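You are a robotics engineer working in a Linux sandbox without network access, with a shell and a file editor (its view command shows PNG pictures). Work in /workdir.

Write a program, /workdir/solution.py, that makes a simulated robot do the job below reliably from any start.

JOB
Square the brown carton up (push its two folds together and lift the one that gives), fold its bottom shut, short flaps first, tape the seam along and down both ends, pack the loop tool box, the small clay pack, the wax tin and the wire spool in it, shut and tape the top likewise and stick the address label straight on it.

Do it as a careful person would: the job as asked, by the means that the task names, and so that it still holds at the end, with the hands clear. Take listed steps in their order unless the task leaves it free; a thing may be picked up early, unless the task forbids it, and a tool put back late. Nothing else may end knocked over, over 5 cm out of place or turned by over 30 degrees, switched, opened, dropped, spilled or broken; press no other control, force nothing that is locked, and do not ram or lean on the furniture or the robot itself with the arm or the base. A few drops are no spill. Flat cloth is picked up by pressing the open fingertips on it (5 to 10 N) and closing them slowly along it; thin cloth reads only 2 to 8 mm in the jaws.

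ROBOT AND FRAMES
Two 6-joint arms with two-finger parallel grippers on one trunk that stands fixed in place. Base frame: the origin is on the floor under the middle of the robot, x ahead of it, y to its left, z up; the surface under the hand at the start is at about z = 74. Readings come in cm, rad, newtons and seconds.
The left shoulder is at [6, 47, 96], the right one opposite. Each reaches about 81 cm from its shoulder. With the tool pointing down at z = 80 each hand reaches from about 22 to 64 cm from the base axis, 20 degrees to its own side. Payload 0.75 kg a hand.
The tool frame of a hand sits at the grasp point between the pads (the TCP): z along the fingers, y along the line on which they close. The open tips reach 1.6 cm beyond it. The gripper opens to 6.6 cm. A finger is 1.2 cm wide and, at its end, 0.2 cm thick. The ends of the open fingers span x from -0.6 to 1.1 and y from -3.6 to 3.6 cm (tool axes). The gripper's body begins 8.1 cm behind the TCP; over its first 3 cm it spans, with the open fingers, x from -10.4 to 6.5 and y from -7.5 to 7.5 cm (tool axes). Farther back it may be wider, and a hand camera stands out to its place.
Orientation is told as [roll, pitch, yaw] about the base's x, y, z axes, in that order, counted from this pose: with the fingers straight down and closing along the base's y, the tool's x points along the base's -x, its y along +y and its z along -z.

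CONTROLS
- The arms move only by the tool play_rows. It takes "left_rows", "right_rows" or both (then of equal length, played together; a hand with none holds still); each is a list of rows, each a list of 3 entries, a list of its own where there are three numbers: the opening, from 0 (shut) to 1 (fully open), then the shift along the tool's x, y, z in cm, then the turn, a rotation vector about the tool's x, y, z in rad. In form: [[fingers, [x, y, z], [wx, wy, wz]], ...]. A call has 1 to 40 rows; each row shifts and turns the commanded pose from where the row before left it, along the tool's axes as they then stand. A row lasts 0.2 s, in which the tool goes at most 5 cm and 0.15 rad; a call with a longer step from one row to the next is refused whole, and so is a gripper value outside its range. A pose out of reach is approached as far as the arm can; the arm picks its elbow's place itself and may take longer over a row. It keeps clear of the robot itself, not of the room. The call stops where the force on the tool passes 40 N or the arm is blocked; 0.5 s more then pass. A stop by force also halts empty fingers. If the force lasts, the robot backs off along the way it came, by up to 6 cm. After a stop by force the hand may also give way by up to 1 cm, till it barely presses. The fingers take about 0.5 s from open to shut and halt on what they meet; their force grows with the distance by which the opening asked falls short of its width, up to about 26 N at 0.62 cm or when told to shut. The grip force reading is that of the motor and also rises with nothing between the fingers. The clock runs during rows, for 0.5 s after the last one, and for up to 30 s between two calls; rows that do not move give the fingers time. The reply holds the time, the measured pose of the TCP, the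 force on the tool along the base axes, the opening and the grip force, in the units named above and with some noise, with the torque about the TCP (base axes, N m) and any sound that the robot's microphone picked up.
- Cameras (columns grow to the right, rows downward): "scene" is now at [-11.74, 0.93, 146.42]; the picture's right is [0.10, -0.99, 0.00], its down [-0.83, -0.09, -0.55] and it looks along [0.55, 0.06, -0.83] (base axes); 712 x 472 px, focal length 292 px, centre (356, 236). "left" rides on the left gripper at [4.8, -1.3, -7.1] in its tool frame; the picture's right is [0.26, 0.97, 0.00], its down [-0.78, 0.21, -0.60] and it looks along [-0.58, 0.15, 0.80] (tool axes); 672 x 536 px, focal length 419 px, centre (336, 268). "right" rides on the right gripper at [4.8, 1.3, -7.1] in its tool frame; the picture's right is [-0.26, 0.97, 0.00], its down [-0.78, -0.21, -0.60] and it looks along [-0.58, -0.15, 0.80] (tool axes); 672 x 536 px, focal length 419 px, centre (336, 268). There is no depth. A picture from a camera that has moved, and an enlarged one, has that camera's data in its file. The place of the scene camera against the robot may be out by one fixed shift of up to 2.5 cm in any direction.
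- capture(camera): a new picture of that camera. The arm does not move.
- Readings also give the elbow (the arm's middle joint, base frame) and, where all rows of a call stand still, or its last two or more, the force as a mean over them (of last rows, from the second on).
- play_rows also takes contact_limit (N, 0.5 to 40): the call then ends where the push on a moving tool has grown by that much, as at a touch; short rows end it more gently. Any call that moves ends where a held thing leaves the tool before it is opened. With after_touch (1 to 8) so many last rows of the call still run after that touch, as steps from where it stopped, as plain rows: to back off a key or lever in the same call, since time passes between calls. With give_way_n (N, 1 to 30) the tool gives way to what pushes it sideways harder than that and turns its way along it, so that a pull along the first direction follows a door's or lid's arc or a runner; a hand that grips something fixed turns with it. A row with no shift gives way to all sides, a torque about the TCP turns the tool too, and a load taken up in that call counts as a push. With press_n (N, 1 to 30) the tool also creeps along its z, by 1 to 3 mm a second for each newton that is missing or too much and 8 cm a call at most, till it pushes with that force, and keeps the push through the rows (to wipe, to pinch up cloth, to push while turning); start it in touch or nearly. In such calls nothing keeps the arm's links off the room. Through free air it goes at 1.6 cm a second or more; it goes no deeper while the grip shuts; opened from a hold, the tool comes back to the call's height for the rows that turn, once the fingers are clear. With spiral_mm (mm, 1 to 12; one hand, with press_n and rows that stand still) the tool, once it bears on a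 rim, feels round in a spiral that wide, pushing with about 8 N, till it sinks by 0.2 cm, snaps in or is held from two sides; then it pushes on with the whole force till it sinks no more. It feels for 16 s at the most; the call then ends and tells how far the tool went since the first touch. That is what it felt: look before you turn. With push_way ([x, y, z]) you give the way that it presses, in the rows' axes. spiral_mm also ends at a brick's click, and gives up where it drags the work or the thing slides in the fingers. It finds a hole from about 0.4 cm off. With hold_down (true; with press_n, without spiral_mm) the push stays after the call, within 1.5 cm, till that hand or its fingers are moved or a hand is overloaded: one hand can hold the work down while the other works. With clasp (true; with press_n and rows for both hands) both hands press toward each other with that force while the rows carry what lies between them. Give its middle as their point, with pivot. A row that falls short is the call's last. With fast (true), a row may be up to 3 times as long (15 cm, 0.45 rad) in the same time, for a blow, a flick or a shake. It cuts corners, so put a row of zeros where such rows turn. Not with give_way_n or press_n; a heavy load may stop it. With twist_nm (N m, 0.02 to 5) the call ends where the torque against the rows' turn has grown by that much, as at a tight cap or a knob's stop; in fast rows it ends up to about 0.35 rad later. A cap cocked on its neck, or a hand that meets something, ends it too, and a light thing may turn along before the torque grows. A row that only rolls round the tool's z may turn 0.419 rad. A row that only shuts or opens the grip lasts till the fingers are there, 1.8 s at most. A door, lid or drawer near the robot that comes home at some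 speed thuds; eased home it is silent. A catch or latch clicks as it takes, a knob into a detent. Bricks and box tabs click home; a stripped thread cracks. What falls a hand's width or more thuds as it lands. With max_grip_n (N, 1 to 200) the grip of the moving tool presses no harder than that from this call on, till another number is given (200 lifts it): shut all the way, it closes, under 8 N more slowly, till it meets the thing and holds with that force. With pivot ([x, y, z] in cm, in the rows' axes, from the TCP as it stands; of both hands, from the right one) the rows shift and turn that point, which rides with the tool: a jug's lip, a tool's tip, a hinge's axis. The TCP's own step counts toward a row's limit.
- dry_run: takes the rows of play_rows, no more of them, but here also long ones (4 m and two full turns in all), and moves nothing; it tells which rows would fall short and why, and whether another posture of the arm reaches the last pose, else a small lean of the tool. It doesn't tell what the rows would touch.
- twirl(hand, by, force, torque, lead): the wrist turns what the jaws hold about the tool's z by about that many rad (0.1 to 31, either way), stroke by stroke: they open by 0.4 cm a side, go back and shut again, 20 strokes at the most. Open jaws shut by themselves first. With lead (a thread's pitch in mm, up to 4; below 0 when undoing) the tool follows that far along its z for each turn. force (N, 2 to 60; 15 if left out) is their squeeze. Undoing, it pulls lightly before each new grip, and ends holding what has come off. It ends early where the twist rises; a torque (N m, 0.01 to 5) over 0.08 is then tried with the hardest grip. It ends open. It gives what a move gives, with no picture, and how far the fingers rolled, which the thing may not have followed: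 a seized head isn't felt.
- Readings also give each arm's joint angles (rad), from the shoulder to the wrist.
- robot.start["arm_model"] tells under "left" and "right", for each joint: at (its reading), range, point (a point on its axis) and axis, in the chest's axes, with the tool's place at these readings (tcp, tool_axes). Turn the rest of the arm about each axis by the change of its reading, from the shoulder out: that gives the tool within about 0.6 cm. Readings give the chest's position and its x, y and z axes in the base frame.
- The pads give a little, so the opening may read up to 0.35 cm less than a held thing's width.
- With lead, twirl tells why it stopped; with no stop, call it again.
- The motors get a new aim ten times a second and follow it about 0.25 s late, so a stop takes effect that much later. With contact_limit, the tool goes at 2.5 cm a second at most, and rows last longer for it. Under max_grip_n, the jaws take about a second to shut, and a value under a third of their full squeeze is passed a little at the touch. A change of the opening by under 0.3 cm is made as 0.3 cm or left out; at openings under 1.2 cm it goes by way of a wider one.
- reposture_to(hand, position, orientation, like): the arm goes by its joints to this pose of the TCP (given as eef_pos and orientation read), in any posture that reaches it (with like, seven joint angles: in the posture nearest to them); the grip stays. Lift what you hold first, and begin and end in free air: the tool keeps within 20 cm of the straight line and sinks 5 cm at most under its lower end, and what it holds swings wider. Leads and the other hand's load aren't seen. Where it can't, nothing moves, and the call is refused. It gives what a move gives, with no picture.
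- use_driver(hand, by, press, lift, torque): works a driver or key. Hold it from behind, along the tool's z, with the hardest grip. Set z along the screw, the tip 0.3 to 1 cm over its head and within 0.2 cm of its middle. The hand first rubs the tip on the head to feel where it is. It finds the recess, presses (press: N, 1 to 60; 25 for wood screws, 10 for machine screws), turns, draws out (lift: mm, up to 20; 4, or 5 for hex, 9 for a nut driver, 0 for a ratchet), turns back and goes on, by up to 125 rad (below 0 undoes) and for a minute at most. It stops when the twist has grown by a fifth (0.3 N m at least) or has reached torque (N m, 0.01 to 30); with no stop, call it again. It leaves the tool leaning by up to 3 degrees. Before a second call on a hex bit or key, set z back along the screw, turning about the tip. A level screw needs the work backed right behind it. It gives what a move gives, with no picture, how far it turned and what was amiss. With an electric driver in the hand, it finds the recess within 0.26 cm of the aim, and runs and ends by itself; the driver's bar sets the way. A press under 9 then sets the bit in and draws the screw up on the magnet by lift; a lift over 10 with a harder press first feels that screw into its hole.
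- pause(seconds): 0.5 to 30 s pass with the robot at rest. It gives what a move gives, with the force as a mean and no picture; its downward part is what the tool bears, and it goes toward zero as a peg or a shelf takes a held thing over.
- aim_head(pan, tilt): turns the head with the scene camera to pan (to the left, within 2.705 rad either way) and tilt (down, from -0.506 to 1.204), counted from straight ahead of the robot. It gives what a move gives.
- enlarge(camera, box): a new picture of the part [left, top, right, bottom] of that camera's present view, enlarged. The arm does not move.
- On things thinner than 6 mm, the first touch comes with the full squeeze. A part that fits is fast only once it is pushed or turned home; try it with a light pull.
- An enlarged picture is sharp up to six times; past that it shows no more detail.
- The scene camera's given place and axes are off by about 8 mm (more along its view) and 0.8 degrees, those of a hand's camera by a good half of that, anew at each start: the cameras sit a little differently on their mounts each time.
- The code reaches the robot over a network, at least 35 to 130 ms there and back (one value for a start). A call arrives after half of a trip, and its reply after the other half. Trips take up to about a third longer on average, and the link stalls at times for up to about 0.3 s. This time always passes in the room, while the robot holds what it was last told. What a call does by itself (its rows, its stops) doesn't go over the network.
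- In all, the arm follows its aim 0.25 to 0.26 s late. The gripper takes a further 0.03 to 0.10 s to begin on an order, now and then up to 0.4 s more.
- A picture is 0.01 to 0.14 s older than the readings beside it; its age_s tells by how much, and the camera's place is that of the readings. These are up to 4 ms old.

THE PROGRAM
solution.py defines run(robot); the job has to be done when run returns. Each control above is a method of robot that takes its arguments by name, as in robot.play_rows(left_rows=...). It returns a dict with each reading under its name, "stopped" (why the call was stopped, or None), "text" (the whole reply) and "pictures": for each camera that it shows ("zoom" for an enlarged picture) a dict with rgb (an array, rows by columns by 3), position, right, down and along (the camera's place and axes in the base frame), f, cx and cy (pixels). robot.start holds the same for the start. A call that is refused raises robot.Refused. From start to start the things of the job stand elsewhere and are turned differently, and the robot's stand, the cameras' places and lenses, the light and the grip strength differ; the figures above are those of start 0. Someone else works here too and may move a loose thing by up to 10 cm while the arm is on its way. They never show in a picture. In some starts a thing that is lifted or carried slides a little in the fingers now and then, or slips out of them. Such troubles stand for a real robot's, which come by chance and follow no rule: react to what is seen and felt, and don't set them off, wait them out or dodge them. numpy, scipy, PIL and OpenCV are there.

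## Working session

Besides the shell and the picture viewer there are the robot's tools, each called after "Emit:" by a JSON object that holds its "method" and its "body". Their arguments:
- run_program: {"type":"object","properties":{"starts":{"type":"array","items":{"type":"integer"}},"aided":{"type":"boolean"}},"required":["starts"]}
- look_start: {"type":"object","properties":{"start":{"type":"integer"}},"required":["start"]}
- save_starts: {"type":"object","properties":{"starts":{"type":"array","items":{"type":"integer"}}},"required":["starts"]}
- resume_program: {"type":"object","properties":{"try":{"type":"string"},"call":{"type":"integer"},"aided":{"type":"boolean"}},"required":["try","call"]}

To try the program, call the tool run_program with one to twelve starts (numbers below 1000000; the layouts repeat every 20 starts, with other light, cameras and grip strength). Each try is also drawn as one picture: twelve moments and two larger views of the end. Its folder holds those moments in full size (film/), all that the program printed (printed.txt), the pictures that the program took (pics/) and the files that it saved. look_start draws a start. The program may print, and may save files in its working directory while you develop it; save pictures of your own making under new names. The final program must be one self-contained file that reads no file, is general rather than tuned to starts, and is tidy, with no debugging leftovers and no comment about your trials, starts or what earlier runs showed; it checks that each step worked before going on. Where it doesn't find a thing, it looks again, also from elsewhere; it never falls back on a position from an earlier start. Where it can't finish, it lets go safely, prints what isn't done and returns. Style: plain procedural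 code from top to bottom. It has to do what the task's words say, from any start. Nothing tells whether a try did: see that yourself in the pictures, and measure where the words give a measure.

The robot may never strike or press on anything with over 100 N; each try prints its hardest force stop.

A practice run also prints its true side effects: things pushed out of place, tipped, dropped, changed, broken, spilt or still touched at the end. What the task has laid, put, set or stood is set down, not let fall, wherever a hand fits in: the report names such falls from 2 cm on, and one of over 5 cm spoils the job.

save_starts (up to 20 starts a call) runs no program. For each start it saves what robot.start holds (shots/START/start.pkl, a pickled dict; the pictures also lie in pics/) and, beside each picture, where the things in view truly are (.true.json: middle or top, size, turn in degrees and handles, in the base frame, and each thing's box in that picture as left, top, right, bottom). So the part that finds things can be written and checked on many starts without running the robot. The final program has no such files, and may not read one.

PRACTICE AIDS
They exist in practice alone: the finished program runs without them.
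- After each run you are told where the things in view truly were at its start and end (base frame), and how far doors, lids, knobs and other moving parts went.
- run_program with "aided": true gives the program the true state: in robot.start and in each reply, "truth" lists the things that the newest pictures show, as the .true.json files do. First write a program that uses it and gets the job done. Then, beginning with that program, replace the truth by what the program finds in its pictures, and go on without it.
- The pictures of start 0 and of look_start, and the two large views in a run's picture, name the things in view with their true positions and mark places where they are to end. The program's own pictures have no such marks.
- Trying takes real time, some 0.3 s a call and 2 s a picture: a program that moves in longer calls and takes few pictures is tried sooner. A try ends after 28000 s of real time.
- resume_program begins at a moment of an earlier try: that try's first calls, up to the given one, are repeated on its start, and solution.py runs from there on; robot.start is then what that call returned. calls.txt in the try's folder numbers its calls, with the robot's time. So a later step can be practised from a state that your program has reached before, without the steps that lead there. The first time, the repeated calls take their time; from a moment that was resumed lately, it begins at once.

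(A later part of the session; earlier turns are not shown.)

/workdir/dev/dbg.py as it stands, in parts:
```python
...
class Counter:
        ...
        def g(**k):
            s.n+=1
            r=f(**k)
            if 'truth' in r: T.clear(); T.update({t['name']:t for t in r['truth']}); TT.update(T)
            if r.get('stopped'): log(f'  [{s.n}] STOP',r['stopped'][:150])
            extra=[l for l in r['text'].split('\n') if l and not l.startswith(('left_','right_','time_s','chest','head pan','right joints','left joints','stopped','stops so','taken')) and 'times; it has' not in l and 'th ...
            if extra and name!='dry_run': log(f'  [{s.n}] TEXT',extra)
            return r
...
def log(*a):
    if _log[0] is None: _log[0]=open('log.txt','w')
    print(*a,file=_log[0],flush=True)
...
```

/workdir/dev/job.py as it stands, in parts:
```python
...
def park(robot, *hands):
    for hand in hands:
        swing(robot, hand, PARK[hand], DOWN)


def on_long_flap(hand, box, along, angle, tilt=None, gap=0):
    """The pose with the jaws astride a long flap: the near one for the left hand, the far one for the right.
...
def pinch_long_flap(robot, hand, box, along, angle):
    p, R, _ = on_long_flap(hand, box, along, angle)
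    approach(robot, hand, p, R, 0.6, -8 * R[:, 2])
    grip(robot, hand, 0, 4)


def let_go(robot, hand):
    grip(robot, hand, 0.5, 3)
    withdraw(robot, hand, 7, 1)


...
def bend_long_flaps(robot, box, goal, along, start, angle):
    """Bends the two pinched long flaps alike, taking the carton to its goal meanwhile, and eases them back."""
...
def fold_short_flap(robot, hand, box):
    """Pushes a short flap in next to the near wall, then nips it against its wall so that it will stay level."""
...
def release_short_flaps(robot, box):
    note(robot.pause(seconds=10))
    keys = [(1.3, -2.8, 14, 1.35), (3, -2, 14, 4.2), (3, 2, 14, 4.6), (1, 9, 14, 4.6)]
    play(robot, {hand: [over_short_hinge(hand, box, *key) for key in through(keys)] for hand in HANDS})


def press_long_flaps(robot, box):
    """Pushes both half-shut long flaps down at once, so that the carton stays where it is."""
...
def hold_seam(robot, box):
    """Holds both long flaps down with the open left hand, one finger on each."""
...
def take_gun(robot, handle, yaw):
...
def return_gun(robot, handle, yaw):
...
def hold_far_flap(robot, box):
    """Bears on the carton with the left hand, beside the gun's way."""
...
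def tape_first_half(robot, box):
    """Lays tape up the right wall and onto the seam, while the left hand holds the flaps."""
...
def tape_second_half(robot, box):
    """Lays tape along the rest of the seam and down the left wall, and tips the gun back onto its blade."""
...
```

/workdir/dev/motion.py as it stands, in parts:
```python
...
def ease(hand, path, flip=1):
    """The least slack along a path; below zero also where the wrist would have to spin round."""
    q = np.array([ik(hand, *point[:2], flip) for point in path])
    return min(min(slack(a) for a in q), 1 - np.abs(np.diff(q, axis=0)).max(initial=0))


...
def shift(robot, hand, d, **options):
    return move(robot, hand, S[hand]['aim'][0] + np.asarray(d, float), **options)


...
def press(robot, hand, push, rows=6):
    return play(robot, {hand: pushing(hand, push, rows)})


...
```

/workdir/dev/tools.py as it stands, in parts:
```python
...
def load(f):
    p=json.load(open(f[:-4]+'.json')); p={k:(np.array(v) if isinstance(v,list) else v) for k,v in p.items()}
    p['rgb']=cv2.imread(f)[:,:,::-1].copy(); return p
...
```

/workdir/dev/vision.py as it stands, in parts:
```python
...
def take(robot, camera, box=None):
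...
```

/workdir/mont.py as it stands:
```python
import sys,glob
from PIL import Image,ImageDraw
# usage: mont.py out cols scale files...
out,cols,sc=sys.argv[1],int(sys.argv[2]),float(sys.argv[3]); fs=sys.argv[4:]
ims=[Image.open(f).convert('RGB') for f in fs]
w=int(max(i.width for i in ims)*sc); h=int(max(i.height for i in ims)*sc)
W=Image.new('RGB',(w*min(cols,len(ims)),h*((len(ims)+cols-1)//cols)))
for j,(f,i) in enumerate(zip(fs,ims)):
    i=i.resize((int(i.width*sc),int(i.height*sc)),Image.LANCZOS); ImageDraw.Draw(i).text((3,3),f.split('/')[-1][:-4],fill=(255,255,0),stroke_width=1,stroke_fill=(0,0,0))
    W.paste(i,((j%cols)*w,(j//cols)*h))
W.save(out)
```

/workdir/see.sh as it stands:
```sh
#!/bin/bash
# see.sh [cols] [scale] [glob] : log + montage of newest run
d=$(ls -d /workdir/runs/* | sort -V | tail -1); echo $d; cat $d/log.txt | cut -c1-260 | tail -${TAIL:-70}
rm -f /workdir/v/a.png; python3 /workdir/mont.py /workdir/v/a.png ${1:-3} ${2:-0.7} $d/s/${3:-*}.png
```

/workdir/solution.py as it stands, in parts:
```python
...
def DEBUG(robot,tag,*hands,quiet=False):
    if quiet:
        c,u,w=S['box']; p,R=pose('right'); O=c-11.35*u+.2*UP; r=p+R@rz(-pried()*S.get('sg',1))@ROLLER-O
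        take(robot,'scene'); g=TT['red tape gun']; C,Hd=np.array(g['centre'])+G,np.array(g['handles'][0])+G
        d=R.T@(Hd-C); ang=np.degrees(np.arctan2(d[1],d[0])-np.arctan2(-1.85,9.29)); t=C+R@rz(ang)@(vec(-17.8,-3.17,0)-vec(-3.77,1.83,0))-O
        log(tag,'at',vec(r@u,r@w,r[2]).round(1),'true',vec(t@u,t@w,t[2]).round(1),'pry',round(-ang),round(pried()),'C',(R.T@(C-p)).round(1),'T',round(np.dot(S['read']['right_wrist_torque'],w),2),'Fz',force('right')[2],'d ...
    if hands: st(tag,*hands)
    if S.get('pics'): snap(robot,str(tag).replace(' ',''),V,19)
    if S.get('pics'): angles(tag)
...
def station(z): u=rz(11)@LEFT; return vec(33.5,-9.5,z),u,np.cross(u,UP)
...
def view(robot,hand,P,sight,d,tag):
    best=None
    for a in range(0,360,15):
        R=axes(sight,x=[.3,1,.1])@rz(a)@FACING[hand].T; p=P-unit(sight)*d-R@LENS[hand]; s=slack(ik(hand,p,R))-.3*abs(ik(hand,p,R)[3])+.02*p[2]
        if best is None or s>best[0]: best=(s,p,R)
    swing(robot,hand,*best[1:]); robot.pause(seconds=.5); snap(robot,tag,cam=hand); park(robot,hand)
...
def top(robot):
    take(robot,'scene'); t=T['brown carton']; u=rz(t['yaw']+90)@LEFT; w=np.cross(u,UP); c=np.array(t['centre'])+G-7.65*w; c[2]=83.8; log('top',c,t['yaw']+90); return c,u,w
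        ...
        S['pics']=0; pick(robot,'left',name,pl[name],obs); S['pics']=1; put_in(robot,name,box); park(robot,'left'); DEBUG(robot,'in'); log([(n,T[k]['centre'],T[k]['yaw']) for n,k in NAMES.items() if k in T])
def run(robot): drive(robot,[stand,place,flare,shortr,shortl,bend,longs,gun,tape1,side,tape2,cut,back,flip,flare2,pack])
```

View /workdir/v/a.png

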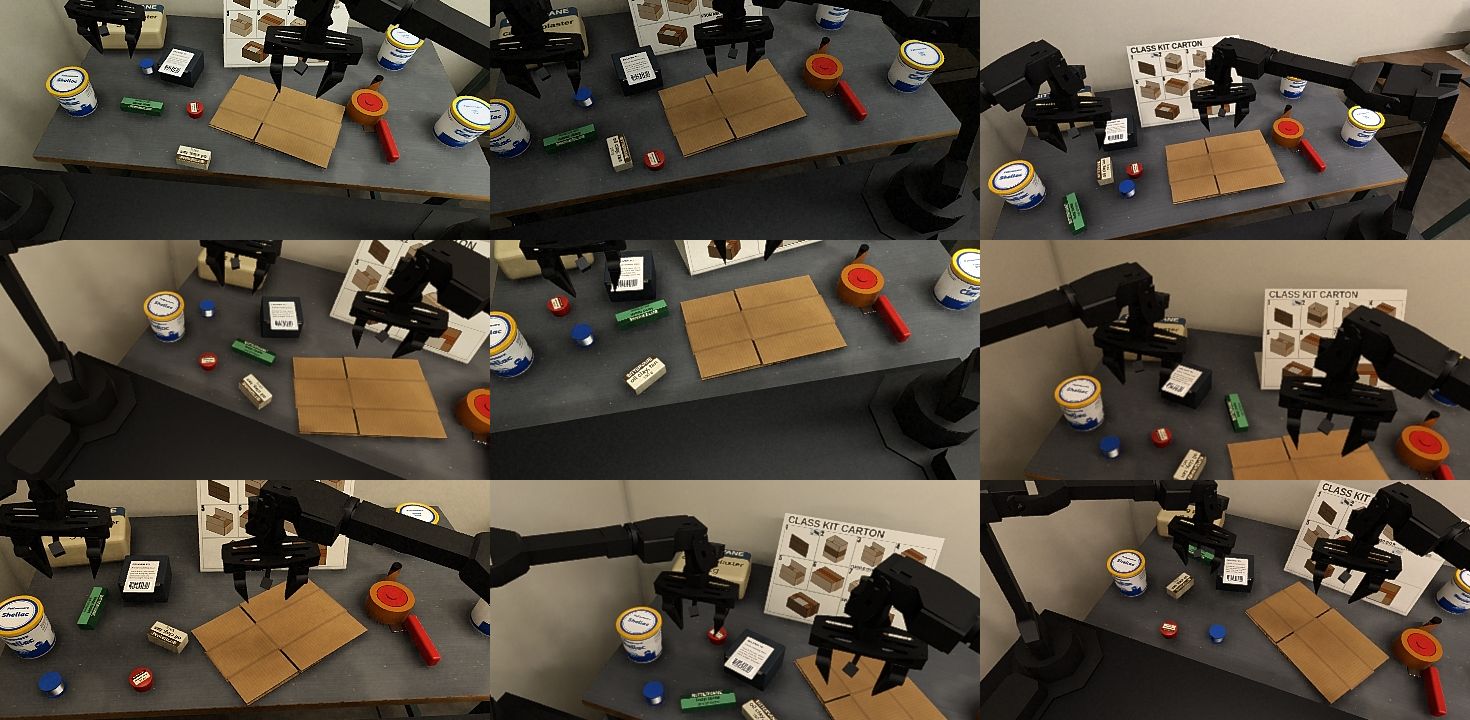

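```bash
cd /workdir; python3 - <<'E'
s=open('solution.py').read()
s=s.replace("def run(","""def shorts2(robot):
    S['pics']=0; box=top(robot); pinch_long_flap(robot,'left',box,4.5,-19); fold_short_flap(robot,'right',box); S['pics']=1; DEBUG(robot,'r'); S['pics']=0
    let_go(robot,'left'); box=top(robot); fold_short_flap(robot,'left',box); release_short_flaps(robot,box); S['pics']=1; DEBUG(robot,'rest')
def bend2(robot):
    box=top(robot); S['pics']=0
    for h in HANDS: log(h,ease(h,[on_long_flap(h,box,6.5,a) for a in range(-20,52,4)])); pinch_long_flap(robot,h,box,6.5,-20)
    bend_long_flaps(robot,box,station(83.8),6.5,-20,50)
    for h in HANDS: let_go(robot,h)
    S['pics']=1; DEBUG(robot,'rest')
def longs2(robot):
    S['pics']=0; press_long_flaps(robot,top(robot)); park(robot,'right'); S['pics']=1; DEBUG(robot,'pressed'); hold_seam(robot,top(robot)); DEBUG(robot,'held','left')
def gun2(robot):
    S['pics']=0; take(robot,'scene'); take_gun(robot,np.array(TT['red tape gun']['handles'][0])+rz(6)@vec(0,0,0)+GG,TT['red tape gun']['yaw']); S['box']=top(robot)
def tape3(robot):
    S['sg']=1; box=S['box']; tape_first_half(robot,box); S['pics']=1; DEBUG(robot,'half'); S['pics']=0
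    press(robot,'left',0*UP); shift(robot,'left',9*UP+5*box[1]); hold_far_flap(robot,box)
def tape4(robot):
    box=S['box']; tape_second_half(robot,box); S['pics']=1; DEBUG(robot,'cut'); S['pics']=0
    press(robot,'left',0*UP); shift(robot,'left',8*UP+box[2]); park(robot,'left')
    return_gun(robot,vec(40.8,-45.15,76.3),5); park(robot,'right'); c,u,w=top(robot)
    view(robot,'right',c-11*u-2*UP,u-.8*UP+.2*w,28,'rend'); view(robot,'left',c+11*u-2*UP,-u-.8*UP+.2*w,28,'lend')
def run(""").replace("flare2,pack])","flare2,pack,shorts2,bend2,longs2,gun2,tape3,tape4])")
open('solution.py','w').write(s)
import pickle,numpy as np
for r,n in (('067_start6','longs'),('079_start6','pack')):
    try: print(pickle.load(open(f'/workdir/runs/{r}/ck_{n}.pkl','rb'))[3]['red tape gun'])
    except Exception as e: print(e)
E
echo "079_start6 pack" > resume.txt; python3 -c "
import json,glob
d=json.load(open(glob.glob('/workdir/shots/6/pics/*scene.true.json')[0])); print(type(d),list(d)[:5])
for t in d['things']:
    if 'carton' not in t['name']: print({k:v for k,v in t.items() if k!='box'})
" 2>&1 | cut -c1-200
```

```text
{'name': 'red tape gun', 'centre': [43.4, -43.3, 76.9], 'size': [30.7, 12.5, 5.8], 'yaw': 5.0, 'tilt': 0, 'foot_top_z': [74.0, 79.8], 'handles': [[34.2, -45.8, 76.9]]}
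{'name': 'red tape gun', 'centre': [44.7, -42.8, 76.9], 'size': [30.7, 12.5, 5.8], 'yaw': 6.0, 'tilt': 0, 'foot_top_z': [74.0, 79.8], 'handles': [[35.6, -45.6, 76.9]]}
<class 'dict'> ['time_s', 'things']
{'name': 'loop tool box', 'centre': [42.2, 18.3, 75.2], 'size': [13.0, 3.8, 2.4], 'yaw': 100.0, 'tilt': 0, 'foot_top_z': [74.0, 76.4]}
{'name': 'small clay pack', 'centre': [31.9, 14.1, 75.6], 'size': [9.0, 4.5, 3.2], 'yaw': -54.0, 'tilt': 0, 'foot_top_z': [74.0, 77.2]}
{'name': 'wax tin', 'centre': [39.5, 36.2, 75.3], 'size': [5.1, 5.1, 2.6], 'yaw': -137.0, 'tilt': 0, 'foot_top_z': [74.0, 76.6]}
{'name': 'wire spool', 'centre': [30.4, 30.6, 75.7], 'size': [4.8, 4.8, 3.4], 'yaw': 36.0, 'tilt': 0, 'foot_top_z': [74.0, 77.4]}
{'name': 'address label', 'centre': [55.0, 20.1, 81.5], 'size': [7.6, 11.4, 0.0], 'yaw': -83.0, 'tilt': 0, 'foot_top_z': [81.4, 81.6]}
{'name': 'lid', 'centre': [41.0, 47.5, 84.6], 'size': [11.8, 11.8, 1.0], 'yaw': -90.0, 'tilt': 0, 'foot_top_z': [84.1, 85.1]}
{'name': 'shellac tub', 'centre': [41.0, 47.5, 79.4], 'size': [11.0, 11.0, 10.7], 'yaw': -90.0, 'tilt': 0, 'foot_top_z': [74.0, 84.7]}
```

```bash
cd /workdir; python3 - <<'E'
s=open('solution.py').read()
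s=s.replace("take_gun(robot,np.array(TT['red tape gun']['handles'][0])+rz(6)@vec(0,0,0)+GG,TT['red tape gun']['yaw'])","g=TT['red tape gun']; take_gun(robot,np.array(g['centre'])+G+rz(g['yaw'])@vec(-3.77,-1.83,-.6),g['yaw'])")
open('solution.py','w').write(s)
E
```

```text
(no output)
```

Emit:
{"method": "resume_program", "body": {"try": "079_start6", "call": 495, "aided": true}}

```text
start 6: the program ran to its end; ended at 1087 s after 166 calls; force stops 4, the hardest at 53 N; side effects: none; picture: runs/080_start6/film.png
truly, at the start (base frame, cm): brown carton middle [43.0, -10.7, 74.2], turned -80.0 degrees; loop tool box middle [42.2, 18.3, 75.2], turned 100.0 degrees; brown carton inside top [38.9, -11.4, 81.8], turned -80.0 degrees; small clay pack middle [31.9, 14.1, 75.6], turned -54.0 degrees; wax tin middle [39.5, 36.2, 75.3], turned -137.0 degrees; wire spool middle [30.4, 30.6, 75.7], turned 36.0 degrees; address label middle [55.0, 20.1, 81.5], turned -83.0 degrees; brown carton left bottom flap middle [34.3, -8.7, 74.8], turned to 0.0 degrees (shut 90.0, open 0.0); lid middle [41.0, 47.5, 84.6], turned -90.0 degrees; brown carton front bottom flap middle [34.5, -12.2, 74.2], turned to 0.0 degrees (shut 90.0, open 0.0); brown carton left wall middle [42.4, -7.2, 74.8], turned to 2.0 degrees (shut 90.0, open 0.0); brown carton left top flap middle [50.5, -5.8, 74.8], turned to 0.0 degrees (shut 90.0, open 0.0); brown carton front top flap middle [51.5, -9.2, 74.2], turned to 0.0 degrees (shut 90.0, open 0.0); shellac tub middle [41.0, 47.5, 79.4], turned -90.0 degrees; brown carton back bottom flap middle [37.1, -27.0, 75.1], turned to 0.0 degrees (shut 90.0, open 0.0); brown carton back wall middle [45.6, -25.5, 75.1], turned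 to 178.0 degrees (shut 90.0, open 0.0)
truly, at the end (base frame, cm): brown carton middle [50.6, -44.5, 79.0], turned -164.0 degrees; loop tool box middle [49.3, -42.7, 75.9], turned 16.0 degrees; brown carton inside top [48.5, -37.1, 74.8], turned -164.0 degrees; wax tin middle [39.9, 36.2, 75.3], turned -137.0 degrees; wire spool middle [29.2, 21.9, 75.7], turned 37.0 degrees; address label middle [55.0, 20.1, 81.5], turned -83.0 degrees; lid middle [41.0, 47.5, 84.6], turned -90.0 degrees; brown carton right top flap middle [39.5, -39.6, 86.6], turned to 33.7 degrees (shut 90.0, open 0.0); lid middle [41.0, -67.0, 84.6], turned -90.0 degrees; shellac tub middle [41.0, 47.5, 79.4], turned -90.0 degrees; brown carton right wall middle [37.5, -40.2, 79.0], turned to 87.8 degrees (shut 90.0, open 0.0); brown carton front top flap middle [51.4, -47.2, 86.4], turned to -47.4 degrees (shut 90.0, open 0.0); clay slip tub middle [41.0, -67.0, 79.4], turned -90.0 degrees; red tape gun middle [48.2, -41.0, 84.4], turned 68.0 degrees; brown carton back top flap middle [45.8, -29.5, 87.6], turned to -5.8 degrees (shut 90.0, open 0.0)
truly, parts that move: brown carton left bottom flap turns from 90 (shut) to 0 (open) degrees: 0 at the start, 0 to 96.6 on the way, 89.7 at the end; brown carton front bottom flap turns from 90 (shut) to 0 (open) degrees: 0 at the start, 0 to 90.5 on the way, 90 at the end; brown carton left wall turns from 90 (shut) to 0 (open) degrees: 2 at the start, 2 to 87.8 on the way, 87.8 at the end; brown carton left top flap turns from 90 (shut) to 0 (open) degrees: 0 at the start, 0 to 165.3 on the way, 75.9 at the end; brown carton front top flap turns from 90 (shut) to 0 (open) degrees: 0 at the start, -83.4 to 1.6 on the way, -47.4 at the end; brown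 carton back bottom flap turns from 90 (shut) to 0 (open) degrees: 0 at the start, 0 to 0 on the way, 0 at the end; brown carton back wall turns from 90 (shut) to 0 (open) degrees: 178 at the start, 92.2 to 178 on the way, 92.2 at the end; brown carton right top flap turns from 90 (shut) to 0 (open) degrees: 0.3 at the start, -3.9 to 64.6 on the way, 33.7 at the end
```

```bash
cd /workdir; TAIL=160 ./see.sh 5 0.42 | sed 's/  */ /g' | cut -c1-130 | grep -v "^[0-9]* [lr] tip" | awk '/heard: rip.\]/{printf "rip "; next} {print}'
```

```text
/workdir/runs/080_start6
top [34.08 -6.14 83.8 ] 17.0
 [508] STOP stopped in row 10 (right hand): the force on the tool passed its limit at 44 N (the readings are from after the stop);
r fb=90 lb=90 rb=90 bt=-15 lt=0 rt=3 bw=92 lw=88 rw=88 ([40.2, -3.6, 79.4], -71.0)
 [511] STOP stopped in row 2 (right hand): the held thing left the tool; the commanded pose is now the measured one
top [34.45 -5.31 83.8 ] 16.0
 [523] STOP stopped in row 5 (left hand): the held thing left the tool; the commanded pose is now the measured one
rest lb=90 rb=90 bt=-14 ft=-21 lt=99 rt=7 bw=92 lw=88 rw=88 ([41.1, -3.0, 79.0], -74.0)
== done shorts2 call 527 t 870.7
top [34.75 -4.81 83.8 ] 16.0
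left -0.05438674390847478
right 0.3947559428378008
 [541] TEXT ["left hand out of reach, approached as far as the arm can: row 3 (row 3: the arm can't take that pose from this postu
bent l tip [24.9 -1.7 89.1] e [-0.1 -0. -0.1] er [ 0. -0. 0.] F [ 0. -2. 1.] w 0.27 q [ 1.2 0.3 2. -0.5 0.1 0.3]
bent r tip [ 44.3 -10.5 89.6] e [0. 0. 0.] er [0. 0. 0.] F [-1. 1. 6.] w 0.31 q [0.5 0.6 1.5 0.9 1.1 1.4]
 [545] TEXT ["left hand out of reach, approached as far as the arm can: row 1 (row 1: the arm can't take that pose from this postu
rest fb=90 rb=90 bt=-14 ft=-11 lt=99 rt=11 bw=92 lw=88 rw=88 ([41.9, -5.9, 79.0], -83.0)
== done bend2 call 552 t 910.2
top [35.31 -6.53 83.8 ] 7.0
 [564] STOP stopped in row 8 (right hand): the force on the tool passed its limit at 40 N (the readings are from after the stop); 
pressed fb=90 rb=90 bt=-7 ft=-7 lt=98 rt=15 bw=92 lw=88 rw=88 ([42.8, -6.7, 79.0], -87.0)
top [36.16 -6.8 83.8 ] 3.0
held l tip [35.2 -0.1 82.1] e [-0.6 0.7 -2.3] er [ 2. 1. -1.] F [ 1. -2. 5.] w 4.32 q [0.8 0.6 1.7 1.2 0.5 1.5]
held fb=90 rb=90 bt=-7 ft=-7 lt=118 rt=15 bw=92 lw=88 rw=88 ([42.8, -6.7, 79.0], -87.0)
== done longs2 call 579 t 959.5
top [36.16 -6.7 83.8 ] 3.0
== done gun2 call 588 t 975.6
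[ -1. -4.5 -32. -90. 0. ] at [-2.2 0. -4. ] true [-1.5 0.1 -4.4] pry -1 0 C [-4.5 1.6 -0.6] T -0.16 Fz -10.6 d [-0. -0. -0.3]
[ -0.3 -4.5 -32. -90. 0. ] at [-2.1 0.3 -4.4] true [-1.5 0.5 -5. ] pry 0 0 C [-4.6 1.7 -0.5] T -0.4 Fz -1.9 d [-0.2 0.4 -0.4]
rip wall at [ 1.4 -0.6 5.6] true [ 1.6 -0.3 4.2] pry 8 5 C [-4.4 2.4 -0.5] T -0.17 Fz -11.0 d [-0.2 -0. -0.4]
[ 1.5 1.5 -20. 0. 0. ] at [ 2.5 -0.1 4.2] true [2.5 0.3 2.9] pry 3 1 C [-4.8 1.9 -0.4] T -0.2 Fz -1.7 d [-0.1 -0.7 -1. ]
[ 1.5 0. -15. 0. 14. ] at [-0.2 -0.7 0.4] true [ 0. -0.3 -0.9] pry 1 0 C [-5. 1.7 -0.3] T 0.03 Fz -2.7 d [0.3 0.6 0.6]
[ 2.8 0. -5. 0. 14. ] at [ 2.1 -0.1 0.6] true [ 2.2 0.2 -0.6] pry 0 0 C [-4.9 1.7 -0.3] T -0.19 Fz -2.8 d [0.4 1. 0.5]
[ 4. 0. 5. 0. 14.] at [ 4.1 -0.1 0.6] true [ 4. 0.3 -0.7] pry 1 0 C [-5. 1.7 -0.3] T -0.09 Fz -2.1 d [0.4 0.9 0.5]
[ 6.5 0. 7.5 0. 14. ] at [6.7 0.1 0.5] true [ 6.7 0.4 -0.7] pry 0 0 C [-4.9 1.6 -0.3] T -0.07 Fz -2.0 d [0.4 0.8 0.5]
[ 9. 0. 10. 0. 14.] at [ 9.1 -0.2 0.4] true [ 9. 0.2 -0.7] pry 0 0 C [-4.9 1.8 -0.2] T -0.04 Fz -3.5 d [0.5 0.7 0.6]
half fb=90 rb=90 bt=-7 ft=-7 lt=99 rt=15 bw=92 lw=88 rw=88 ([41.9, 3.7, 79.0], -87.0)
== done tape3 call 617 t 1014.8
[11.2 0. 11. 0. 14. ] at [9.8 0.2 0.4] true [ 8.7 0.5 -0.8] pry 4 1 C [-4.9 2. -0.4] T -0.75 Fz -3.2 d [0.3 1.7 0.6]
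[13.4 0. 12. 0. 14. ] at [10.1 0.2 0.7] true [ 8.7 0.6 -0.5] pry 13 10 C [-4.7 2.8 -0.2] T -0.91 Fz -3.0 d [0.1 2.5 0.4]
[15.6 0. 13. 0. 14. ] at [9.8 0.2 2. ] true [9.2 0.6 0.3] pry 24 25 C [-4.3 3.8 -0.3] T -1.94 Fz -0.1 d [-0.3 2.5 -0.5]
 [624] STOP stopped in row 3 (right hand): the arm was blocked; the commanded pose is now the measured one
[17.8 0. 14. 0. 14. ] at [9.8 0.3 1.8] true [ 9. 0.6 -0.5] pry 23 25 C [-5. 4.1 -0.2] T -0.71 Fz -2.3 d [-0.8 2.5 -0.4]
 [626] STOP stopped in row 4 (right hand): the arm was blocked; the commanded pose is now the measured one
[20. 0. 15. 0. 14.] at [11.2 0.2 0.4] true [ 9.7 0.4 -2.1] pry 25 25 C [-5.3 4.4 -0.3] T -0.74 Fz -0.3 d [-1.2 2.5 0.6]
 [628] STOP stopped in row 4 (right hand): the arm was blocked; the commanded pose is now the measured one
[22.4 0. 22. 0. 14. ] at [14.2 -0.2 0.4] true [10.4 -0.2 -1.8] pry 30 25 C [-5.6 5.4 -0.4] T -0.85 Fz -1.4 d [-1.4 2.5 0.6]
 [630] TEXT ['heard: snap']
[22.7 0. 31. 22.5 9.5] at [29.3 -1.2 0.7] true [27.4 -0.9 -3.1] pry 12 9 C [-7.3 3.2 -0.3] T -0.53 Fz -3.4 d [-0.3 -2.3 -0.5]
[23. 0. 40. 45. 5.] at [26.1 -0.2 3.2] true [24.6 0.1 -0.8] pry -1 0 C [-8. 1.5 -0.4] T 0.31 Fz -3.5 d [-0.1 -2.4 -0.7]
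[22.7 -0.5 46. 90. 2. ] at [23. -0.7 1.8] true [20.8 -0.2 -1.9] pry -1 0 C [-8.1 1.4 -0.3] T 0.36 Fz 4.4 d [ 0.2 0.7 -2.3]
 [636] TEXT ['right hand out of reach, approached as far as the arm can: row 10 (row 10: joint 2 at its end (1 is at the shoulder)
wall at [20.9 -0.1 2.5] true [18.4 0.6 -0.8] pry -2 0 C [-8. 1.3 -0.4] T -0.3 Fz 8.9 d [ 0.3 0. -2.3]
 [639] TEXT ['right hand out of reach, approached as far as the arm can: row 1 (row 1: joint 2 at its end (1 is at the shoulder); 
cut at [20.4 -0.3 2.7] true [17.7 0.5 -0.5] pry -2 0 C [-8. 1.4 -0.3] T -0.42 Fz 12.3 d [ 0.3 0. -2.3]
 [642] STOP stopped in row 5 (right hand): the arm was blocked (hand on something outside); the commanded pose is now the measured
cut fb=90 lb=90 bt=0 ft=-81 lt=99 rt=38 bw=92 rw=88 ([39.4, 5.1, 79.0], -93.0)
 [649] STOP stopped in row 12 (right hand): the force on the tool passed its limit at 53 N (the readings are from after the stop);
top [ 49.49 -36.85 83.8 ] -74.0
== done tape4 call 661 t 1087.0
```

View /workdir/v/a.png

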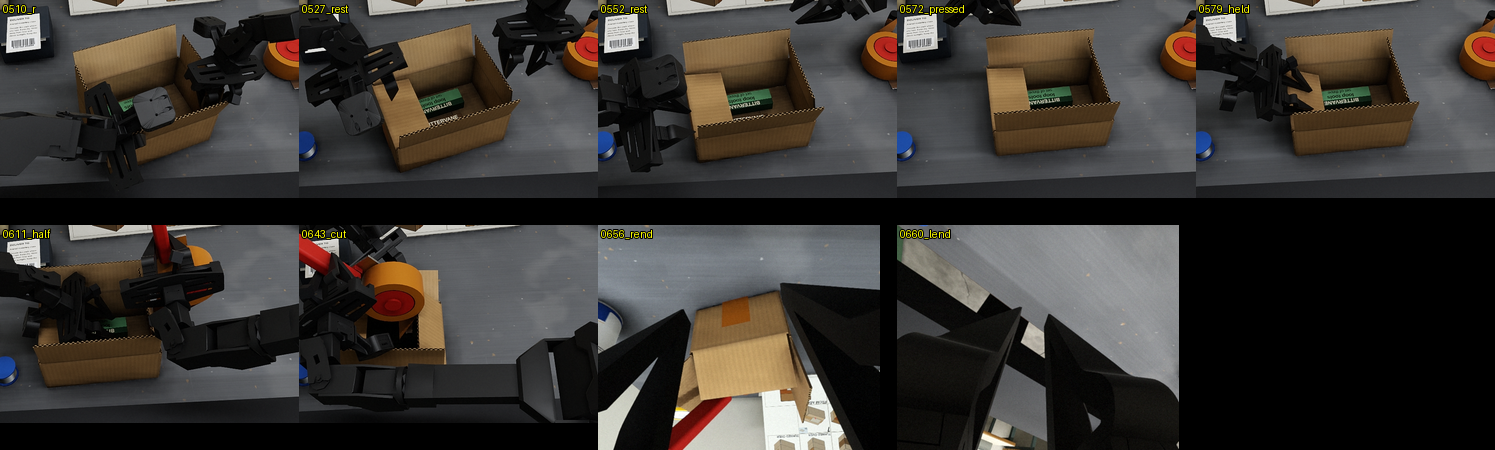

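```bash
cd /workdir; head -16 runs/080_start6/log.txt | sed 's/  */ /g' | cut -c1-220; grep -h "^[0-9] [lr] tip\|^frame\|^[0-9] " runs/062_start6/log.txt | sed 's/  */ /g' | cut -c1-150 | head -14; sed -n '497,512p' runs/080_start6/calls.txt | tr '\n' ';'
```

```text
top [34.08 -6.14 83.8 ] 17.0
2 r tip [ 32.1 -15.5 88.1] e [ 0.5 -0.7 -0.5] er [-0. -0. -0.] F [-3. -9. 2.] w 0.0 q [ 0.6 0.2 2. 0.7 0.9 -0.1]
4 r tip [ 31.9 -16.2 84.8] e [ 0. -0.2 -0.4] er [-0. -0. 1.] F [1. 1. 2.] w 6.6 q [0.8 0.3 1.9 0.3 0.9 0.3]
5 r tip [ 32.2 -16.3 82.1] e [ 0.3 -0.2 0.4] er [ 0. -0. 0.] F [ 0. -2. 14.] w 6.6 q [0.7 0.3 2. 0.3 0.8 0.2]
 [508] STOP stopped in row 10 (right hand): the force on the tool passed its limit at 44 N (the readings are from after the stop); the commanded pose is now the m
7 r tip [ 32.5 -16.7 81.8] e [0. 0. 0.] er [0. 0. 0.] F [-3. -5. 12.] w 4.69 q [0.7 0.3 2. 0.3 0.7 0.2]
8 r tip [ 33. -17.8 82.2] e [ 0.6 -0.1 1.7] er [ 1. -2. 1.] F [ 0. -9. 18.] w 2.01 q [0.7 0.3 2. 0.3 0.7 0.2]
r fb=90 lb=90 rb=90 bt=-15 lt=0 rt=3 bw=92 lw=88 rw=88 ([40.2, -3.6, 79.4], -71.0)
 [511] STOP stopped in row 2 (right hand): the held thing left the tool; the commanded pose is now the measured one
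top [34.45 -5.31 83.8 ] 16.0
2 l tip [29.4 1.3 88.3] e [ 0.1 0.2 -0.2] er [0. 0. 0.] F [-3. 10. 0.] w 0.0 q [ 1.1 0.3 1.8 0.2 0.5 -2. ]
4 l tip [29.1 1.9 85.5] e [ 0.1 -0.3 0.3] er [-1. -1. -0.] F [ 2. -5. 2.] w 6.6 q [ 1.1 0.5 1.6 0.1 0.8 -1.8]
5 l tip [29.1 1.9 82.4] e [ 0.2 -0.4 0.7] er [-1. -1. -0.] F [ 1. -4. 4.] w 6.6 q [ 1.1 0.5 1.6 0.1 0.7 -1.8]
7 l tip [28.7 2.7 80.6] e [ 0.1 -0.7 0.5] er [-1. -0. -0.] F [ 4. -10. 0.] w 4.25 q [ 1.1 0.5 1.7 0.1 0.7 -1.9]
 [523] STOP stopped in row 5 (left hand): the held thing left the tool; the commanded pose is now the measured one
8 l tip [28.7 3.9 80.3] e [ 0.2 -0. -0.2] er [-0. -0. 1.] F [ 2. -6. -1.] w 1.17 q [ 1.1 0.5 1.7 0.1 0.7 -1.8]
frame [33.92 -9.02 91.2 ] 10.407711312490058
2 r tip [ 30.7 -17.9 96. ] e [ 0.3 -0.6 -0. ] er [-0. -0. -0.] F [-3. -8. -2.] w 0.0 q [ 0.6 -0. 2. 0.6 1. 0.2]
2 bb=-11 fb=-12 lb=0 rb=35 ft=0 rt=0 bw=87 lw=93 rw=93 ([33.2, -9.1, 90.8], -79.0)
4 r tip [ 30.6 -18.5 93. ] e [0. 0. 0.4] er [1. 0. 0.] F [1. 1. 4.] w 6.6 q [0.7 0. 1.9 0.3 1. 0.4]
4 bb=-11 fb=-11 lb=0 rb=66 ft=0 rt=0 bw=87 lw=93 rw=93 ([33.2, -9.1, 90.8], -80.0)
5 r tip [ 30.6 -18.6 89.6] e [-0. 0. 0.5] er [ 1. -0. -0.] F [1. 3. 6.] w 6.6 q [0.7 0.1 2. 0.3 0.9 0.4]
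5 bb=-11 fb=-11 lb=0 rb=99 ft=0 rt=0 bw=88 lw=92 rw=92 ([33.1, -9.1, 90.9], -80.0)
7 r tip [ 31. -18.8 89. ] e [0.2 0.9 1.5] er [ 2. -0. -2.] F [-0. 6. 25.] w 4.4 q [0.7 0.1 2. 0.3 0.9 0.4]
7 bb=-11 fb=-11 lb=0 rb=112 ft=-2 rt=0 bw=89 lw=91 rw=91 ([33.1, -9.0, 90.9], -79.0)
8 r tip [ 31.3 -20.5 88.5] e [ 0.3 -0.2 0.7] er [ 1. -1. -0.] F [ 3. 2. -1.] w 1.09 q [0.7 0.1 2.1 0.3 0.9 0.3]
8 bb=-11 fb=-11 lb=0 rb=157 ft=-1 rt=0 bw=92 lw=88 rw=88 ([33.1, -9.0, 91.1], -79.0)
frame [33.68 -8.6 91.2 ] 12.094757077012101
2 l tip [29.4 -1.6 96.3] e [0.4 0.3 0.3] er [ 0. -0. 1.] F [-5. 10. -0.] w 0.0 q [ 1.1 0.3 1.5 0.2 0.8 -1.9]
2 bb=-11 fb=-11 lb=32 rb=153 ft=-1 rt=0 bw=92 lw=88 rw=88 ([32.9, -9.2, 90.8], -78.0)
497 808.6 s play_rows;498 810.5 s play_rows;499 811.7 s play_rows;500 812.7 s play_rows;501 814.3 s play_rows;502 818.0 s play_rows;503 819.6 s play_rows;504 820.6 s play_rows;505 823.2 s play_rows;506 825.9 s play_rows;507 827.5 s play_rows;508 829.9 s play_rows;509 831.6 s play_rows;510 831.7 s enlarge;511 833.1 s play_rows;512 833.9 s play_rows;
```

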